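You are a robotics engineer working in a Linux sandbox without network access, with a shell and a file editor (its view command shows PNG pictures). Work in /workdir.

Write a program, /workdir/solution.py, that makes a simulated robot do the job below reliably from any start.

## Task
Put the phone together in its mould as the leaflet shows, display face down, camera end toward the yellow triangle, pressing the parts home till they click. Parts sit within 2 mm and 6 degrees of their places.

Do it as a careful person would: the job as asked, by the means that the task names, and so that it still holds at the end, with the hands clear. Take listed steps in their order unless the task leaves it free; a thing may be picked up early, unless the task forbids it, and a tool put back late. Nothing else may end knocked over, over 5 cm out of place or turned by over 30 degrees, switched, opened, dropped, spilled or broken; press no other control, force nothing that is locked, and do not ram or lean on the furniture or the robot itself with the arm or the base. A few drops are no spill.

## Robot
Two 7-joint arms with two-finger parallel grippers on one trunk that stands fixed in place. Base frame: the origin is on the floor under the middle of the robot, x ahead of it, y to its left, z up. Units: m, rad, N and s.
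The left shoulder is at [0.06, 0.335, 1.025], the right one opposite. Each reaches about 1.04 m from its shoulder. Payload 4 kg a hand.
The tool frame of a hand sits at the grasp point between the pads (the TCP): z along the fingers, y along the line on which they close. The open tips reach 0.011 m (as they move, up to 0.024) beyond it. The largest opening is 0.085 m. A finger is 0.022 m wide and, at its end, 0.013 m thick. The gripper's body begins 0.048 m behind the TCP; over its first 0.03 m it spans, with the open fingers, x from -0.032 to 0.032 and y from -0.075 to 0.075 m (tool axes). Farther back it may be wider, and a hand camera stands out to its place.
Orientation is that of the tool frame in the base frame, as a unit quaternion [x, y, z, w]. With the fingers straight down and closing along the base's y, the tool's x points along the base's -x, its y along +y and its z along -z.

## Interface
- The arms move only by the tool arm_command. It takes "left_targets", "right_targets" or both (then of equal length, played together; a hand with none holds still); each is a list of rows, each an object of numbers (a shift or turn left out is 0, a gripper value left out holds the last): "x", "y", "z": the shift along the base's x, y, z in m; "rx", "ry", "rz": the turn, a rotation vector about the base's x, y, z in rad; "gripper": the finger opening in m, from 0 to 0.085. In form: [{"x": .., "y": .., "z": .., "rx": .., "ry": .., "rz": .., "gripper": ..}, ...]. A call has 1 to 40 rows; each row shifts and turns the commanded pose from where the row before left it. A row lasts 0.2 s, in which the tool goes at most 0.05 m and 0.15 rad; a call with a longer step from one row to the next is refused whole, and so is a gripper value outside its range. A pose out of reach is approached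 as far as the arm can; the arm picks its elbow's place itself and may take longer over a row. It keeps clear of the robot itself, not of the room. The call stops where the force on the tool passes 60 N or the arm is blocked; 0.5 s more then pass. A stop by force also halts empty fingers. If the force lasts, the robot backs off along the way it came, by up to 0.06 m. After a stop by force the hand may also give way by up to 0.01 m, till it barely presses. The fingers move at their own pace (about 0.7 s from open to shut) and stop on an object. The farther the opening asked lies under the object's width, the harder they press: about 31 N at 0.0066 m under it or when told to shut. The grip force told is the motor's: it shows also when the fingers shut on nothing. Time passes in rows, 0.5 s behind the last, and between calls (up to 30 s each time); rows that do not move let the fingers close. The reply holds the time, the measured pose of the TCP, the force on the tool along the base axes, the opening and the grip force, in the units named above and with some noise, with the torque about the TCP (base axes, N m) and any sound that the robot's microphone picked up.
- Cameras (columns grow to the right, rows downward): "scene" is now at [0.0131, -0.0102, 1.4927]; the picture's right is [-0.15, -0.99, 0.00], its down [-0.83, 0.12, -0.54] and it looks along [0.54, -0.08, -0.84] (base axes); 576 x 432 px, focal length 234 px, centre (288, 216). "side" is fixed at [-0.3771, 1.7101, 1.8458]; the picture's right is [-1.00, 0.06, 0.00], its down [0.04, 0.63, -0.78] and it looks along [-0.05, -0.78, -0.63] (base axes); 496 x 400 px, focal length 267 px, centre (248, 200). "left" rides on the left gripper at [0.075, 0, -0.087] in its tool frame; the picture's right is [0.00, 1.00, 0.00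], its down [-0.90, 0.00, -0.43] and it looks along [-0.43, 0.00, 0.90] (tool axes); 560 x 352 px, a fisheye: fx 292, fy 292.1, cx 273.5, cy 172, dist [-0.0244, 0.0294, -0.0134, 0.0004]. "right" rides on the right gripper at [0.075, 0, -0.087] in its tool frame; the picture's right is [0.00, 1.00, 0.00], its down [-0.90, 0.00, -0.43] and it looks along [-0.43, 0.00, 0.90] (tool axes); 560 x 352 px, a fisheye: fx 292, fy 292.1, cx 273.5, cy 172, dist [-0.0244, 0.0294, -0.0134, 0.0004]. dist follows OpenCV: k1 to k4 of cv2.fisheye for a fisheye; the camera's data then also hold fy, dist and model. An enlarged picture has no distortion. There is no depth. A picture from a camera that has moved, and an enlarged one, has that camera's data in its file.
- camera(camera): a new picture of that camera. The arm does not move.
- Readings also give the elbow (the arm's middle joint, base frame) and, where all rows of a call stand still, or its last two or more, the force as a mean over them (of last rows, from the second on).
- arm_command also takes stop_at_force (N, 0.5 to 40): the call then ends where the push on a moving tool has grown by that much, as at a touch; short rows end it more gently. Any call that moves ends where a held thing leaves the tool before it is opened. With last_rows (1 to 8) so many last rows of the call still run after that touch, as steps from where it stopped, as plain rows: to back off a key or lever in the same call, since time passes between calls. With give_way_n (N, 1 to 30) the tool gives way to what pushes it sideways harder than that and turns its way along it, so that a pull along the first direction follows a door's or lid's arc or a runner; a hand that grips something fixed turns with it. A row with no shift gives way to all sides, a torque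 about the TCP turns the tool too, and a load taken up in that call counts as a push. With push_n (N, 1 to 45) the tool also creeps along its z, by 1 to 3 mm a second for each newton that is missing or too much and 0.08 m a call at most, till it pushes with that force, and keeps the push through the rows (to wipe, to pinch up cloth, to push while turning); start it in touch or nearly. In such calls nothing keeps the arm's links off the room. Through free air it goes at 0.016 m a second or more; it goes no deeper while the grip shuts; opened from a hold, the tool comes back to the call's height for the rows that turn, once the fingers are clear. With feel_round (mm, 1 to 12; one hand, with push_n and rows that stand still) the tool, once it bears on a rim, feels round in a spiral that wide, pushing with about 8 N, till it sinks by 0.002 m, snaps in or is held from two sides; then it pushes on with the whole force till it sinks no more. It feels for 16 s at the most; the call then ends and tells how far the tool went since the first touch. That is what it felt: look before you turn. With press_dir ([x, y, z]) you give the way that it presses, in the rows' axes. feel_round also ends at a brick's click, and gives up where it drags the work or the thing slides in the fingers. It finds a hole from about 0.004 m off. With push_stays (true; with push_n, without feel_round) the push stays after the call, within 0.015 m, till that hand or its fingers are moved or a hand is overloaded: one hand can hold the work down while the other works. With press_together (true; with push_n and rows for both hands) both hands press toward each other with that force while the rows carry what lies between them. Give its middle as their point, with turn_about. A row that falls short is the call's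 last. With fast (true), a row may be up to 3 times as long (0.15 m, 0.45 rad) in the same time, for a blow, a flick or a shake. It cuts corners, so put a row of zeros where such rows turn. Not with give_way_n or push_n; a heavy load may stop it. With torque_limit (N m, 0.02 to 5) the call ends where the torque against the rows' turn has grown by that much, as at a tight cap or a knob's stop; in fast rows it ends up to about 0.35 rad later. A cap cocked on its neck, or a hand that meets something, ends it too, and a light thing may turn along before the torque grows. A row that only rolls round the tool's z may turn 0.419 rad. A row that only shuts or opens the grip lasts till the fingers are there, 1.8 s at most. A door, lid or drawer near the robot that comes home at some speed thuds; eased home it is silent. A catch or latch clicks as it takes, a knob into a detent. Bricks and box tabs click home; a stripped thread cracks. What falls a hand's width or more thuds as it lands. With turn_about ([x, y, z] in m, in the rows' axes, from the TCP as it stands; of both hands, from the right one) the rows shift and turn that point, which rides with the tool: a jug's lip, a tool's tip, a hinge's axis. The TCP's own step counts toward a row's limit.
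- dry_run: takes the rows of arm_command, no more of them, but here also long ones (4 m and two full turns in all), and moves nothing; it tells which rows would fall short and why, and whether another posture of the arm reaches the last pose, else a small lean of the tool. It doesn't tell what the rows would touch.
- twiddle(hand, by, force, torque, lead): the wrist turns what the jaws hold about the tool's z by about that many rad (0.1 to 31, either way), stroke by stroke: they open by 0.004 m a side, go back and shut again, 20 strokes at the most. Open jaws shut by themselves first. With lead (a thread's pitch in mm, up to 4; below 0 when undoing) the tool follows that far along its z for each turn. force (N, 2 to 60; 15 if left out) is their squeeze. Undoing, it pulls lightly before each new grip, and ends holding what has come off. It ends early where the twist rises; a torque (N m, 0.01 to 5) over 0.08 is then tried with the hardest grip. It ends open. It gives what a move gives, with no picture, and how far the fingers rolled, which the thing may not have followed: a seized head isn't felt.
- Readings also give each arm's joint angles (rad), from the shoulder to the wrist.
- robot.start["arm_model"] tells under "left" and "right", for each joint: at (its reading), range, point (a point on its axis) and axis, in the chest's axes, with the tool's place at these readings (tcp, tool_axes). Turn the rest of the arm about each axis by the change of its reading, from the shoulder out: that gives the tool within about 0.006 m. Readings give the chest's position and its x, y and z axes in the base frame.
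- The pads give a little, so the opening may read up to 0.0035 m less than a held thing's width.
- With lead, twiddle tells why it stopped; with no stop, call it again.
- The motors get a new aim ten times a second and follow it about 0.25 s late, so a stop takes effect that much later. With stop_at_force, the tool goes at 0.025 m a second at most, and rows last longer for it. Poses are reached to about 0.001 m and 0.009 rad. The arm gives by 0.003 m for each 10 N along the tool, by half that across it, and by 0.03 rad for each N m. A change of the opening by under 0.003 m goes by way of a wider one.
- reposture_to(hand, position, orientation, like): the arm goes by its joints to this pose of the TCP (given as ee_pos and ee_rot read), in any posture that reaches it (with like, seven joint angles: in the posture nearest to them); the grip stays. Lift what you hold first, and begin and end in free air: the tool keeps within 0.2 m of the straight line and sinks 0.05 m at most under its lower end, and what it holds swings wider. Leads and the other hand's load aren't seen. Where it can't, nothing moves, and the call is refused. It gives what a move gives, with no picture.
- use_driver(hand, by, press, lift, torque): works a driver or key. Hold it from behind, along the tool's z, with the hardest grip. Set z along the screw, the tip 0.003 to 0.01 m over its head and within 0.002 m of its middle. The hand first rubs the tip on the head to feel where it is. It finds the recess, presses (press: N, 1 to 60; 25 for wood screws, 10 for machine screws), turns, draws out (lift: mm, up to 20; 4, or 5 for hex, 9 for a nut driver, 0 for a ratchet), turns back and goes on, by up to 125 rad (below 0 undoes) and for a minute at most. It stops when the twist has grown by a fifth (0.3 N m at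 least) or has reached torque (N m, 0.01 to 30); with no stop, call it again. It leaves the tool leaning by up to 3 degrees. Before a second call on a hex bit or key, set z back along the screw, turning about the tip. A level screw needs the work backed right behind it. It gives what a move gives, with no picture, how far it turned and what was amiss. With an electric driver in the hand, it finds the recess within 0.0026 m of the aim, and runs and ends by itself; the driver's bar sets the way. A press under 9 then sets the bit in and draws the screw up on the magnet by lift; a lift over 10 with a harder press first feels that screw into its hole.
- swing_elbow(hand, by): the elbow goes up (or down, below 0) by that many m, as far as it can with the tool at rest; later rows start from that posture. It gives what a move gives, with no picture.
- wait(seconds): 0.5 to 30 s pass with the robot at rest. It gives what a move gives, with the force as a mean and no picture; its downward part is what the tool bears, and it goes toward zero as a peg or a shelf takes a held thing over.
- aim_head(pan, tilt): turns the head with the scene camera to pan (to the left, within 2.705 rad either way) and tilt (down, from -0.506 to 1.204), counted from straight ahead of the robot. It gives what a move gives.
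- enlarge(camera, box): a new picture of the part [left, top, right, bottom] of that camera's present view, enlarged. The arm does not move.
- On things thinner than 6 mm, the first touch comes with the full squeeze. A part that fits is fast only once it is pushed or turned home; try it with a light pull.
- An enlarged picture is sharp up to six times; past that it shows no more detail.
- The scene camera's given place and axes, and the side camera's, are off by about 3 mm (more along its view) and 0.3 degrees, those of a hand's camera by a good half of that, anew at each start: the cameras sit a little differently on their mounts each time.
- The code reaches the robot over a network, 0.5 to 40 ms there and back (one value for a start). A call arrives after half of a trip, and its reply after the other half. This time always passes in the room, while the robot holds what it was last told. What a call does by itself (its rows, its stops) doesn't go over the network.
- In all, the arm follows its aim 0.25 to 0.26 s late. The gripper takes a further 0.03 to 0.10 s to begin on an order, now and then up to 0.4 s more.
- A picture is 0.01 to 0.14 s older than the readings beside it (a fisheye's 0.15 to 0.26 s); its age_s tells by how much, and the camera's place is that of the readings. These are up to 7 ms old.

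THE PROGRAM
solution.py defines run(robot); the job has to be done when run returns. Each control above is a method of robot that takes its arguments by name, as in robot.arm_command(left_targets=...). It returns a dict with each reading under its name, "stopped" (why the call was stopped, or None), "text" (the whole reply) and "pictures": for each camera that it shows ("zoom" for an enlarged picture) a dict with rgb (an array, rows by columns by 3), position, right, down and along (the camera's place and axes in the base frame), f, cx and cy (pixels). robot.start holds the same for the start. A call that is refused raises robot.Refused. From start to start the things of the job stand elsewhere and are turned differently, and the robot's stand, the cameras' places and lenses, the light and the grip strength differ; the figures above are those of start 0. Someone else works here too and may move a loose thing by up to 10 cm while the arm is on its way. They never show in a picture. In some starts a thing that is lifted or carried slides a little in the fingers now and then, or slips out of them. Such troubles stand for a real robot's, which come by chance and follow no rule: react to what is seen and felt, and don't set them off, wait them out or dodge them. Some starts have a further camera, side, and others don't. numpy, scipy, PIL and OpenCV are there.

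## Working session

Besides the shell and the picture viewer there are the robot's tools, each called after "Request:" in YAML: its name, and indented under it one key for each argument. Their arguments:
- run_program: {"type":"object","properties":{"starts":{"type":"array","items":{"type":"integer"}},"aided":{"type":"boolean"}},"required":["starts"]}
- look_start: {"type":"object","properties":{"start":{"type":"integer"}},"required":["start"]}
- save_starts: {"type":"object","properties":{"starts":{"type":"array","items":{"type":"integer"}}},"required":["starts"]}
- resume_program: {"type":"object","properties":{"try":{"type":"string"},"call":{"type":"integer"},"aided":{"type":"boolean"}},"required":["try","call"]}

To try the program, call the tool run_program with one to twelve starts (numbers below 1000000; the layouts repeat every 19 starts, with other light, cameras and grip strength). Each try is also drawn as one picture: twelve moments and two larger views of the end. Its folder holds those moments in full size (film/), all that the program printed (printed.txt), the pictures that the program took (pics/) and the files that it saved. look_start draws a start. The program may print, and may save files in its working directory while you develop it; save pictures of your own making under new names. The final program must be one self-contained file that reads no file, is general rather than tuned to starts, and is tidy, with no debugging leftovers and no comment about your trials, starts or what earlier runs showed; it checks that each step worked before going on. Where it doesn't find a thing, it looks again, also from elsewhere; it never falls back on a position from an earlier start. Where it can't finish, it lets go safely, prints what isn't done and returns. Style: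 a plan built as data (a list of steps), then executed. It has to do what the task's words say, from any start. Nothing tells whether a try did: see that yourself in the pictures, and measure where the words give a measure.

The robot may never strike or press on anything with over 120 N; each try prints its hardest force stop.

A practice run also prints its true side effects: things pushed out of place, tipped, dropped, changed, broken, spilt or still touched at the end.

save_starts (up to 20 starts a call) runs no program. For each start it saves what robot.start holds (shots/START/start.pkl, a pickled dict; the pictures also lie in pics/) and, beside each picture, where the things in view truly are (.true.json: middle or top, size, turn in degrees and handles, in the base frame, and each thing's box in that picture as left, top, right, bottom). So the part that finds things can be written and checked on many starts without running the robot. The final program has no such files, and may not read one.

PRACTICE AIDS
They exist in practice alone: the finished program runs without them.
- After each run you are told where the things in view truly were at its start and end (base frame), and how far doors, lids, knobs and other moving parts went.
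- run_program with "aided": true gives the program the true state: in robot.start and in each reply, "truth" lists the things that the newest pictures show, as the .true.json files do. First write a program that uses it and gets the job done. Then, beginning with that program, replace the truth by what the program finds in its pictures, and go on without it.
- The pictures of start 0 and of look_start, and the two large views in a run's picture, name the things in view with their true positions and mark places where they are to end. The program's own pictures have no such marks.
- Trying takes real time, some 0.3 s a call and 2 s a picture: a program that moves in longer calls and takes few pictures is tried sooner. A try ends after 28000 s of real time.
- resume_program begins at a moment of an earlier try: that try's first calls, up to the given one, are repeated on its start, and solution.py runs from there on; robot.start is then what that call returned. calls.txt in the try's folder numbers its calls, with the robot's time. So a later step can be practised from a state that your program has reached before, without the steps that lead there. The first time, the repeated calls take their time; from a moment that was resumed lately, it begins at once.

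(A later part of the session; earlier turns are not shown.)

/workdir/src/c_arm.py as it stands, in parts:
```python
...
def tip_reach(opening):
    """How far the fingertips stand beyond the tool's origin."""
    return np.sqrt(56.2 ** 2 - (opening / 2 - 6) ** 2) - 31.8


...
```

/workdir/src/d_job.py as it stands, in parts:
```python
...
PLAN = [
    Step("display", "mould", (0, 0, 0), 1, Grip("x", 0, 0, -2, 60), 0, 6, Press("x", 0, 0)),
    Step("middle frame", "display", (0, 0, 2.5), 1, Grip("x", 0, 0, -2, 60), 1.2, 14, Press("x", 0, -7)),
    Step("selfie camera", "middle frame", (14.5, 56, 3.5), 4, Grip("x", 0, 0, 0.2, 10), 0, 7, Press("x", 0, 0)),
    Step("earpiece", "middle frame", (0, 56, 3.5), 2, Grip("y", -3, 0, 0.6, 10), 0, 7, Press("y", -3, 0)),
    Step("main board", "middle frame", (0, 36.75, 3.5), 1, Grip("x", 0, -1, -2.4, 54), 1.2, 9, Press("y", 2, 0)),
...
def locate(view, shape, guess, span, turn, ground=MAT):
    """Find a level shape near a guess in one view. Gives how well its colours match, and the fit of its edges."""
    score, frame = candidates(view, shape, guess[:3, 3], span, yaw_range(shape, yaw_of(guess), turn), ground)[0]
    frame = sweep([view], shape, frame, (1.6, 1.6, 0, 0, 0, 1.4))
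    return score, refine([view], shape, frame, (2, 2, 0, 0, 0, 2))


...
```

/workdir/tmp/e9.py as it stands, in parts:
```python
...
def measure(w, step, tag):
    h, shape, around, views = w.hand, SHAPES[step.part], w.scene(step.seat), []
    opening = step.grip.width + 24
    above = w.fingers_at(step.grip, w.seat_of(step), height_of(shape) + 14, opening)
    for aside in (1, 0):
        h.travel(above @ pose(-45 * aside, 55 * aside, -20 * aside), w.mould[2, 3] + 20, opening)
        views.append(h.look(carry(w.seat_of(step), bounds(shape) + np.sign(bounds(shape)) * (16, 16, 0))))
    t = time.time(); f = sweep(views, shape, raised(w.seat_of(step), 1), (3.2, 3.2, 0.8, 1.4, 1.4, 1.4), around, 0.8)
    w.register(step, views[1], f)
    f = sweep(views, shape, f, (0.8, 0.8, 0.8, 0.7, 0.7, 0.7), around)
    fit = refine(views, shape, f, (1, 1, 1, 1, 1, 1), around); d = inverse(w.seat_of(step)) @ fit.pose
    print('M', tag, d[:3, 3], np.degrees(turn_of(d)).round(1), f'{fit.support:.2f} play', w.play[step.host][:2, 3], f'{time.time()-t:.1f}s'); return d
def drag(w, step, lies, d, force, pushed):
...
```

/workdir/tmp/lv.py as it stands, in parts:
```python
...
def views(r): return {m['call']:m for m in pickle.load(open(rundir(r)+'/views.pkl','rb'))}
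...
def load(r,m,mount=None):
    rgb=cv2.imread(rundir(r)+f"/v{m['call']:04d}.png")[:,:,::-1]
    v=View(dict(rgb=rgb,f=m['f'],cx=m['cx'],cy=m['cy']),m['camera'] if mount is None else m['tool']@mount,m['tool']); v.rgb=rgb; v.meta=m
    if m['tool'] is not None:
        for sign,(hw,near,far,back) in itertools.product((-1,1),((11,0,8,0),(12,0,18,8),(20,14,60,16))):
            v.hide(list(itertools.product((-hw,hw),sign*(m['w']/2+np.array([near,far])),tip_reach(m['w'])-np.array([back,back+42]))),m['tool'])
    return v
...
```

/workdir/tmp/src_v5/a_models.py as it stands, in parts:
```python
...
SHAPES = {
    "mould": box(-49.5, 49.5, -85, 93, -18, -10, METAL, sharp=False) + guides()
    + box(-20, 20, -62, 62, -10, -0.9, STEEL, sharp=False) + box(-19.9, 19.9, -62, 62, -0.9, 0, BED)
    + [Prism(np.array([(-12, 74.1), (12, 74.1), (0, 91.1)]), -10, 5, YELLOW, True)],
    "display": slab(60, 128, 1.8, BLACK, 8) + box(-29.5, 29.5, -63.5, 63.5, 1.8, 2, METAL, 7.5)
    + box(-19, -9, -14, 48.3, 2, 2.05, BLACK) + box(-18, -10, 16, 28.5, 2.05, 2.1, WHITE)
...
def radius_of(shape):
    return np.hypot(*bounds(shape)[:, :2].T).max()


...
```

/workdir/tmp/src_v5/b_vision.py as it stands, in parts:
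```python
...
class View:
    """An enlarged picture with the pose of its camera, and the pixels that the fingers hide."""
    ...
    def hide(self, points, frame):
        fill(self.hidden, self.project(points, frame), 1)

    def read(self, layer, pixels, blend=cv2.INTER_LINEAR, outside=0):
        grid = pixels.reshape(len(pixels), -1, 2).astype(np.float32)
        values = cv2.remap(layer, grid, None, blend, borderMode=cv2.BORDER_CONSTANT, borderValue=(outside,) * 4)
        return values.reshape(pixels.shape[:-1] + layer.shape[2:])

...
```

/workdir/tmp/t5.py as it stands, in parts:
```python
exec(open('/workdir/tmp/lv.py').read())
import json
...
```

View /workdir/tmp/m.png

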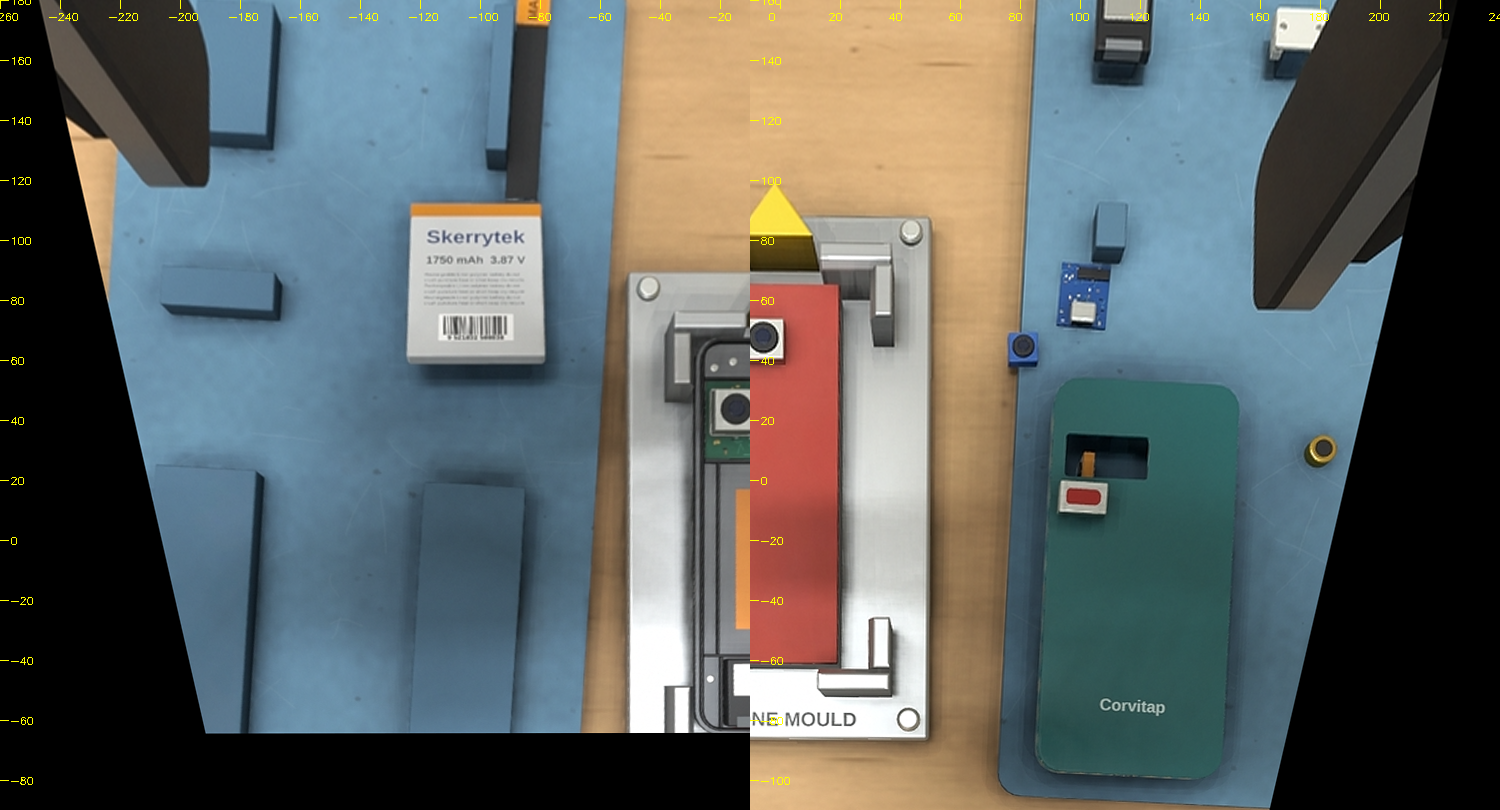

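```bash
cd /workdir && cp -r src tmp/src_v6 && python3 - <<'E'
import pickle,numpy as np,glob,json
seen=set()
for f in sorted(glob.glob('shots/*/pics/*.true.json')):
    d=json.load(open(f)); d=d if isinstance(d,list) else d.get('things',d)
    T={t['name']:t for t in d}
    for n,t in T.items():
        if 'board' in n and 'parts' in n and n not in seen and len(T)>8:
            seen.add(n); a=np.radians(t['yaw']); R=np.array([[np.cos(a),-np.sin(a)],[np.sin(a),np.cos(a)]])
            print(f,n,t['size'],t['yaw'],t['foot_top_z'])
            for m,u in T.items():
                p=R.T@(np.array(u['centre'][:2])-t['centre'][:2])*1000
                if abs(p).max()<170: print('   ',m,p.round(0),u['size'][:2])
print({t['name'] for f in glob.glob('shots/*/pics/*.true.json') for t in (lambda d:d if isinstance(d,list) else d.get('things',d))(json.load(open(f)))})
E
grep -n "^R\|^T" runs/037_start*/log.txt runs/038_start*/log.txt | cut -c1-220 | head -30
```

```text
shots/14/pics/000_left.true.json small parts board [0.172, 0.3, 0.019] -91.0 [0.74, 0.759]
    earpiece [  46. -121.] [0.015, 0.01]
    selfie camera [ 46. -73.] [0.01, 0.01]
    phone back [-44. -78.] [0.06, 0.128]
    charging board [-58.  42.] [0.017, 0.022]
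    main camera [ 0. 42.] [0.013, 0.013]
    loudspeaker [-59. 106.] [0.018, 0.022]
    port cover [ -1. 106.] [0.016, 0.013]
    lens cover [ 57. 107.] [0.031, 0.018]
    small parts board [0. 0.] [0.172, 0.3]
shots/2/pics/000_left.true.json large parts board [0.172, 0.3, 0.016] -87.0 [0.74, 0.756]
    cleaned display [-46. -78.] [0.06, 0.128]
    middle frame [ 44. -78.] [0.06, 0.128]
    main board [-45.  32.] [0.054, 0.025]
    board cover [45. 32.] [0.023, 0.016]
    small battery [-44. 106.] [0.044, 0.06]
    link cable [ 46. 106.] [0.011, 0.075]
    spacer sleeve [-139.  -40.] [0.018, 0.018]
    large parts board [0. 0.] [0.172, 0.3]
{'wide camera', 'spacer sleeve', 'earpiece', 'loudspeaker', 'phone back', 'main board', 'selfie camera', 'cleaned display', 'main camera', 'small battery', 'board cover', 'vibration motor', 'charging board', 'small parts board', 'link cable', 'middle frame', 'large parts board', 'lens cover', 'port cover'}
runs/037_start0/log.txt:52:Traceback (most recent call last):
runs/037_start2/log.txt:66:R display at [   0.9  -142.37  -18.  ] push 2 sq 4: z0 -0.40 -> z -0.36 w 59.9 gf 17.4 F 6.1 | up w 59.9 gf 16.0 [([0.756, 0.759], 1)]
runs/037_start2/log.txt:77:R display at [   1.26 -139.62  -18.4 ] push 2 sq 2.5: z0 -1.05 -> z -1.21 w 60.0 gf 8.3 F 6.6 | up w 60.0 gf 7.9 [([0.756, 0.76], 1)]
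runs/037_start2/log.txt:87:R display at [   1.44 -140.76  -18.37] push 8 sq 3: z0 -1.56 -> z -1.20 w 60.2 gf 12.8 F 10.7 | up w 60.2 gf 11.7 [([0.753, 0.757], 1)]
runs/037_start2/log.txt:99:R display at [   1.08 -140.84  -18.  ] push 8 sq 7: z0 -0.75 -> z -0.48 w 59.8 gf 36.5 F 12.1 | up w 59.8 gf 35.9 [([0.753, 0.758], 1)]
runs/037_start2/log.txt:109:R display at [   0.74 -140.03  -18.31] push 2 sq 12: z0 -1.37 -> z -0.78 w 60.1 gf 36.9 F 5.6 | up w 60.1 gf 37.0 [([0.757, 0.762], 1)]
runs/037_start2/log.txt:120:Traceback (most recent call last):
runs/038_start0/log.txt:68:R main board at [  -0.63 -124.92  -18.  ] push 2 sq 4: z0 0.01 -> z 0.63 w 51.1 gf 5.6 F 8.6 | it slipped out of the fingers
runs/038_start0/log.txt:79:R main board at [   0.29 -126.4   -18.  ] push 2 sq 2.5: z0 0.25 -> z 0.90 w 52.0 gf 2.0 F 8.1 | it slipped out of the fingers
runs/038_start0/log.txt:90:R main board at [   1.07 -126.39  -18.  ] push 8 sq 3: z0 0.02 -> z -0.10 w 52.0 gf 5.9 F 13.5 | it slipped out of the fingers
runs/038_start0/log.txt:101:R main board at [   0.77 -127.58  -18.  ] push 8 sq 7: z0 0.08 -> z 1.27 w 49.7 gf 11.8 F 17.0 | it slipped out of the fingers
runs/038_start0/log.txt:126:R board cover at [-139.64   39.99  -13.  ] push 2 sq 4: z0 0.02 -> z 0.25 w 16.0 gf 15.1 F 2.9 | up w 16.0 gf 14.8 [([0.764, 0.766], 0)]
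runs/038_start0/log.txt:137:R board cover at [-139.77   40.52  -13.  ] push 2 sq 2.5: z0 -0.09 -> z -0.03 w 16.9 gf 9.7 F 2.3 | up w 16.9 gf 9.9 [([0.764, 0.768], 2)]
runs/038_start0/log.txt:148:R board cover at [-139.46   41.46  -13.  ] push 8 sq 3: z0 0.01 -> z -0.13 w 16.9 gf 10.8 F 9.0 | up w 16.9 gf 10.6 [([0.76, 0.766], 12)]
runs/038_start0/log.txt:159:R board cover at [-141.28   42.69  -13.  ] push 8 sq 7: z0 0.13 -> z -0.13 w 16.6 gf 20.3 F 7.4 | up w 16.6 gf 19.7 [([0.761, 0.767], 12)]
runs/038_start0/log.txt:185:R lens cover at [ -0.19 124.27 -18.  ] push 2 sq 4: z0 -0.18 -> z -0.08 w 18.3 gf 15.2 F 5.4 | up w 18.3 gf 14.8 [([0.757, 0.76], 0)]
runs/038_start0/log.txt:197:R lens cover at [  0.48 123.84 -18.  ] push 2 sq 2.5: z0 -0.19 -> z -0.09 w 18.1 gf 9.2 F 3.8 | up w 18.1 gf 9.4 [([0.759, 0.762], 1)]
runs/038_start0/log.txt:208:R lens cover at [  0.41 123.73 -18.  ] push 8 sq 3: z0 -0.07 -> z -0.20 w 17.9 gf 11.4 F 10.3 | up w 17.9 gf 12.1 [([0.754, 0.757], 0)]
runs/038_start0/log.txt:220:R lens cover at [ -0.26 124.2  -18.  ] push 8 sq 7: z0 -0.38 -> z -0.09 w 18.1 gf 31.1 F 11.3 | up w 18.1 gf 30.8 [([0.754, 0.757], 0)]
runs/038_start2/log.txt:66:R link cable at [-160.83  119.27  -13.  ] push 2 sq 4: z0 -0.13 -> z -0.06 w 11.0 gf 18.4 F 5.0 | up w 11.0 gf 18.5 [([0.763, 0.767], 2)]
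runs/038_start2/log.txt:77:R link cable at [-161.    119.55  -13.  ] push 2 sq 2.5: z0 -0.13 -> z -0.06 w 11.0 gf 7.3 F 5.3 | up w 11.0 gf 6.7 [([0.764, 0.77], 9)]
runs/038_start2/log.txt:88:R link cable at [-160.21  120.13  -13.  ] push 8 sq 3: z0 -0.23 -> z -0.23 w 8.0 gf 0.2 F 5.3 | up w 8.0 gf 0.1 [([0.745, 0.756], 90)]
runs/038_start2/log.txt:93:T link cable it is not where it was seen
runs/038_start2/log.txt:124:R middle frame at [   0.16 -142.03  -18.  ] push 2 sq 4: z0 -0.20 -> z -0.14 w 59.3 gf 13.3 F 4.5 | up w 59.3 gf 13.1 [([0.757, 0.761], 1)]
runs/038_start2/log.txt:136:R middle frame at [   0.73 -140.03  -18.  ] push 2 sq 2.5: z0 -0.12 -> z 0.05 w 59.3 gf 5.9 F 5.6 | up w 59.3 gf 5.3 [([0.758, 0.762], 0)]
runs/038_start2/log.txt:147:R middle frame at [   1.21 -139.87  -18.  ] push 8 sq 3: z0 -0.33 -> z 0.05 w 59.7 gf 9.4 F 12.6 | up w 59.7 gf 8.2 [([0.752, 0.757], 1)]
runs/038_start2/log.txt:158:R middle frame at [   1.36 -140.33  -18.  ] push 8 sq 7: z0 -0.40 -> z 0.25 w 59.3 gf 24.4 F 14.2 | up w 59.3 gf 24.0 [([0.753, 0.757], 1)]
runs/038_start2/log.txt:184:R charging board at [  0.51 125.98 -18.  ] push 2 sq 4: z0 0.53 -> z 0.94 w 8.8 gf 27.8 F 4.5 | up w 8.8 gf 27.5 [([0.758, 0.762], 0)]
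runs/038_start2/log.txt:195:R charging board at [ -0.66 125.85 -18.  ] push 2 sq 2.5: z0 0.53 -> z 0.75 w 8.4 gf 26.2 F 3.2 | up w 8.4 gf 25.2 [([0.758, 0.762], 0)]
runs/038_start2/log.txt:206:R charging board at [ -1.97 126.07 -18.  ] push 8 sq 3: z0 0.23 -> z 0.74 w 8.8 gf 14.5 F 9.2 | up w 8.8 gf 15.2 [([0.753, 0.757], 0)]
```

```bash
cd /workdir && cat > tmp/t8.py <<'E'
exec(open('tmp/lv.py').read())
small=[s.part for s in PLAN if radius_of(SHAPES[s.part])<20]
sym={s.part:s.symmetry for s in PLAN}
for d in ('034_start2','036_start12','036_start15'):
    V=pickle.load(open(f'runs/{d}/views.pkl','rb'))
    for m in V:
        f=[x for x in m['fits'] if x[0]=='inspect']
        if not f or f[-1][1] not in small: continue
        rgb=cv2.imread(f"runs/{d}/v{m['call']:04d}.png")[:,:,::-1]
        v=View(dict(rgb=rgb,f=m['f'],cx=m['cx'],cy=m['cy']),m['camera'],m['tool'])
        for sign,(hw,near,far,back) in itertools.product((-1,1),((11,0,8,0),(12,0,18,8),(20,14,60,16))):
            v.hide(list(itertools.product((-hw,hw),sign*(m['w']/2+np.array([near,far])),tip_reach(m['w'])-np.array([back,back+42]))),m['tool'])
        P=f[-1][3]; t=time.time(); r=[]
        for n in small:
            sc,fit=locate(v,SHAPES[n],P,4,0.1); r.append((round(sc,2),round(fit.support,2),n[:8]))
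        own=r[small.index(f[-1][1])]; r.remove(own)
        print(d,own,'|',sorted(r,reverse=True)[:2],'| sup',max(r,key=lambda e:e[1]),f'{time.time()-t:.1f}s')
E
python3 tmp/t8.py | sed 's/np.float64//g'
```

```text
034_start2 (0.88, (0.98), 'selfie c') | [(0.65, (0.47), 'vibratio'), (0.56, (0.42), 'main cam')] | sup (0.65, (0.47), 'vibratio') 0.4s
034_start2 (0.93, (0.98), 'earpiece') | [(0.49, (0.41), 'port cov'), (0.48, (0.24), 'vibratio')] | sup (0.49, (0.41), 'port cov') 0.4s
034_start2 (0.79, (0.96), 'wide cam') | [(0.36, (0.21), 'loudspea'), (0.35, (0.11), 'charging')] | sup (0.33, (0.36), 'vibratio') 0.4s
034_start2 (0.78, (0.97), 'main cam') | [(0.48, (0.59), 'port cov'), (0.38, (0.19), 'loudspea')] | sup (0.32, (0.65), 'vibratio') 0.4s
034_start2 (0.86, (0.97), 'board co') | [(0.44, (0.26), 'port cov'), (0.44, (0.24), 'loudspea')] | sup (0.18, (0.29), 'wide cam') 0.4s
034_start2 (0.84, (0.96), 'vibratio') | [(0.51, (0.19), 'earpiece'), (0.42, (0.3), 'selfie c')] | sup (0.27, (0.41), 'wide cam') 0.4s
034_start2 (0.69, (0.87), 'charging') | [(0.31, (0.26), 'wide cam'), (0.29, (0.22), 'lens cov')] | sup (0.17, (0.29), 'port cov') 0.4s
034_start2 (0.85, (0.89), 'loudspea') | [(0.55, (0.43), 'port cov'), (0.41, (0.26), 'board co')] | sup (0.55, (0.43), 'port cov') 0.4s
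034_start2 (0.85, (0.84), 'port cov') | [(0.42, (0.39), 'board co'), (0.41, (0.25), 'loudspea')] | sup (0.42, (0.39), 'board co') 0.4s
034_start2 (0.79, (0.91), 'lens cov') | [(0.44, (0.32), 'board co'), (0.43, (0.32), 'loudspea')] | sup (0.44, (0.32), 'board co') 0.3s
036_start12 (0.89, (0.96), 'selfie c') | [(0.64, (0.47), 'vibratio'), (0.56, (0.36), 'main cam')] | sup (0.64, (0.47), 'vibratio') 0.6s
036_start12 (0.93, (0.98), 'earpiece') | [(0.5, (0.37), 'port cov'), (0.48, (0.22), 'vibratio')] | sup (0.5, (0.37), 'port cov') 0.6s
036_start12 (0.8, (0.96), 'wide cam') | [(0.35, (0.06), 'lens cov'), (0.34, (0.17), 'loudspea')] | sup (0.32, (0.32), 'vibratio') 0.4s
036_start12 (0.81, (0.95), 'main cam') | [(0.47, (0.58), 'port cov'), (0.38, (0.41), 'selfie c')] | sup (0.47, (0.58), 'port cov') 0.4s
036_start12 (0.8, (0.94), 'board co') | [(0.45, (0.26), 'port cov'), (0.43, (0.21), 'loudspea')] | sup (0.17, (0.28), 'wide cam') 0.3s
036_start12 (0.86, (0.96), 'vibratio') | [(0.51, (0.17), 'earpiece'), (0.44, (0.25), 'selfie c')] | sup (0.3, (0.38), 'wide cam') 0.4s
036_start12 (0.71, (0.92), 'charging') | [(0.28, (0.22), 'lens cov'), (0.26, (0.25), 'board co')] | sup (0.08, (0.32), 'earpiece') 0.5s
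036_start12 (0.89, (0.87), 'loudspea') | [(0.54, (0.44), 'port cov'), (0.41, (0.3), 'board co')] | sup (0.54, (0.44), 'port cov') 0.4s
036_start12 (0.88, (0.79), 'port cov') | [(0.42, (0.26), 'loudspea'), (0.39, (0.38), 'board co')] | sup (0.39, (0.38), 'board co') 0.4s
036_start12 (0.83, (0.89), 'lens cov') | [(0.44, (0.33), 'board co'), (0.42, (0.23), 'loudspea')] | sup (0.31, (0.37), 'port cov') 0.4s
036_start15 (0.88, (0.98), 'selfie c') | [(0.64, (0.45), 'vibratio'), (0.58, (0.41), 'main cam')] | sup (0.64, (0.45), 'vibratio') 0.4s
036_start15 (0.93, (0.98), 'earpiece') | [(0.49, (0.44), 'port cov'), (0.47, (0.22), 'vibratio')] | sup (0.49, (0.44), 'port cov') 0.4s
036_start15 (0.81, (0.92), 'wide cam') | [(0.34, (0.06), 'lens cov'), (0.33, (0.37), 'vibratio')] | sup (0.33, (0.37), 'vibratio') 0.4s
036_start15 (0.8, (0.98), 'main cam') | [(0.47, (0.46), 'port cov'), (0.38, (0.37), 'selfie c')] | sup (0.33, (0.59), 'vibratio') 0.4s
036_start15 (0.83, (0.94), 'board co') | [(0.44, (0.27), 'port cov'), (0.43, (0.17), 'loudspea')] | sup (0.17, (0.28), 'selfie c') 0.4s
036_start15 (0.86, (0.96), 'vibratio') | [(0.52, (0.17), 'earpiece'), (0.44, (0.28), 'selfie c')] | sup (0.3, (0.4), 'wide cam') 0.5s
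036_start15 (0.72, (0.9), 'charging') | [(0.29, (0.26), 'wide cam'), (0.27, (0.2), 'lens cov')] | sup (0.26, (0.34), 'board co') 0.4s
036_start15 (0.89, (0.9), 'loudspea') | [(0.51, (0.42), 'port cov'), (0.37, (0.29), 'board co')] | sup (0.51, (0.42), 'port cov') 0.3s
036_start15 (0.86, (0.86), 'port cov') | [(0.45, (0.31), 'loudspea'), (0.42, (0.45), 'board co')] | sup (0.42, (0.45), 'board co') 0.4s
```

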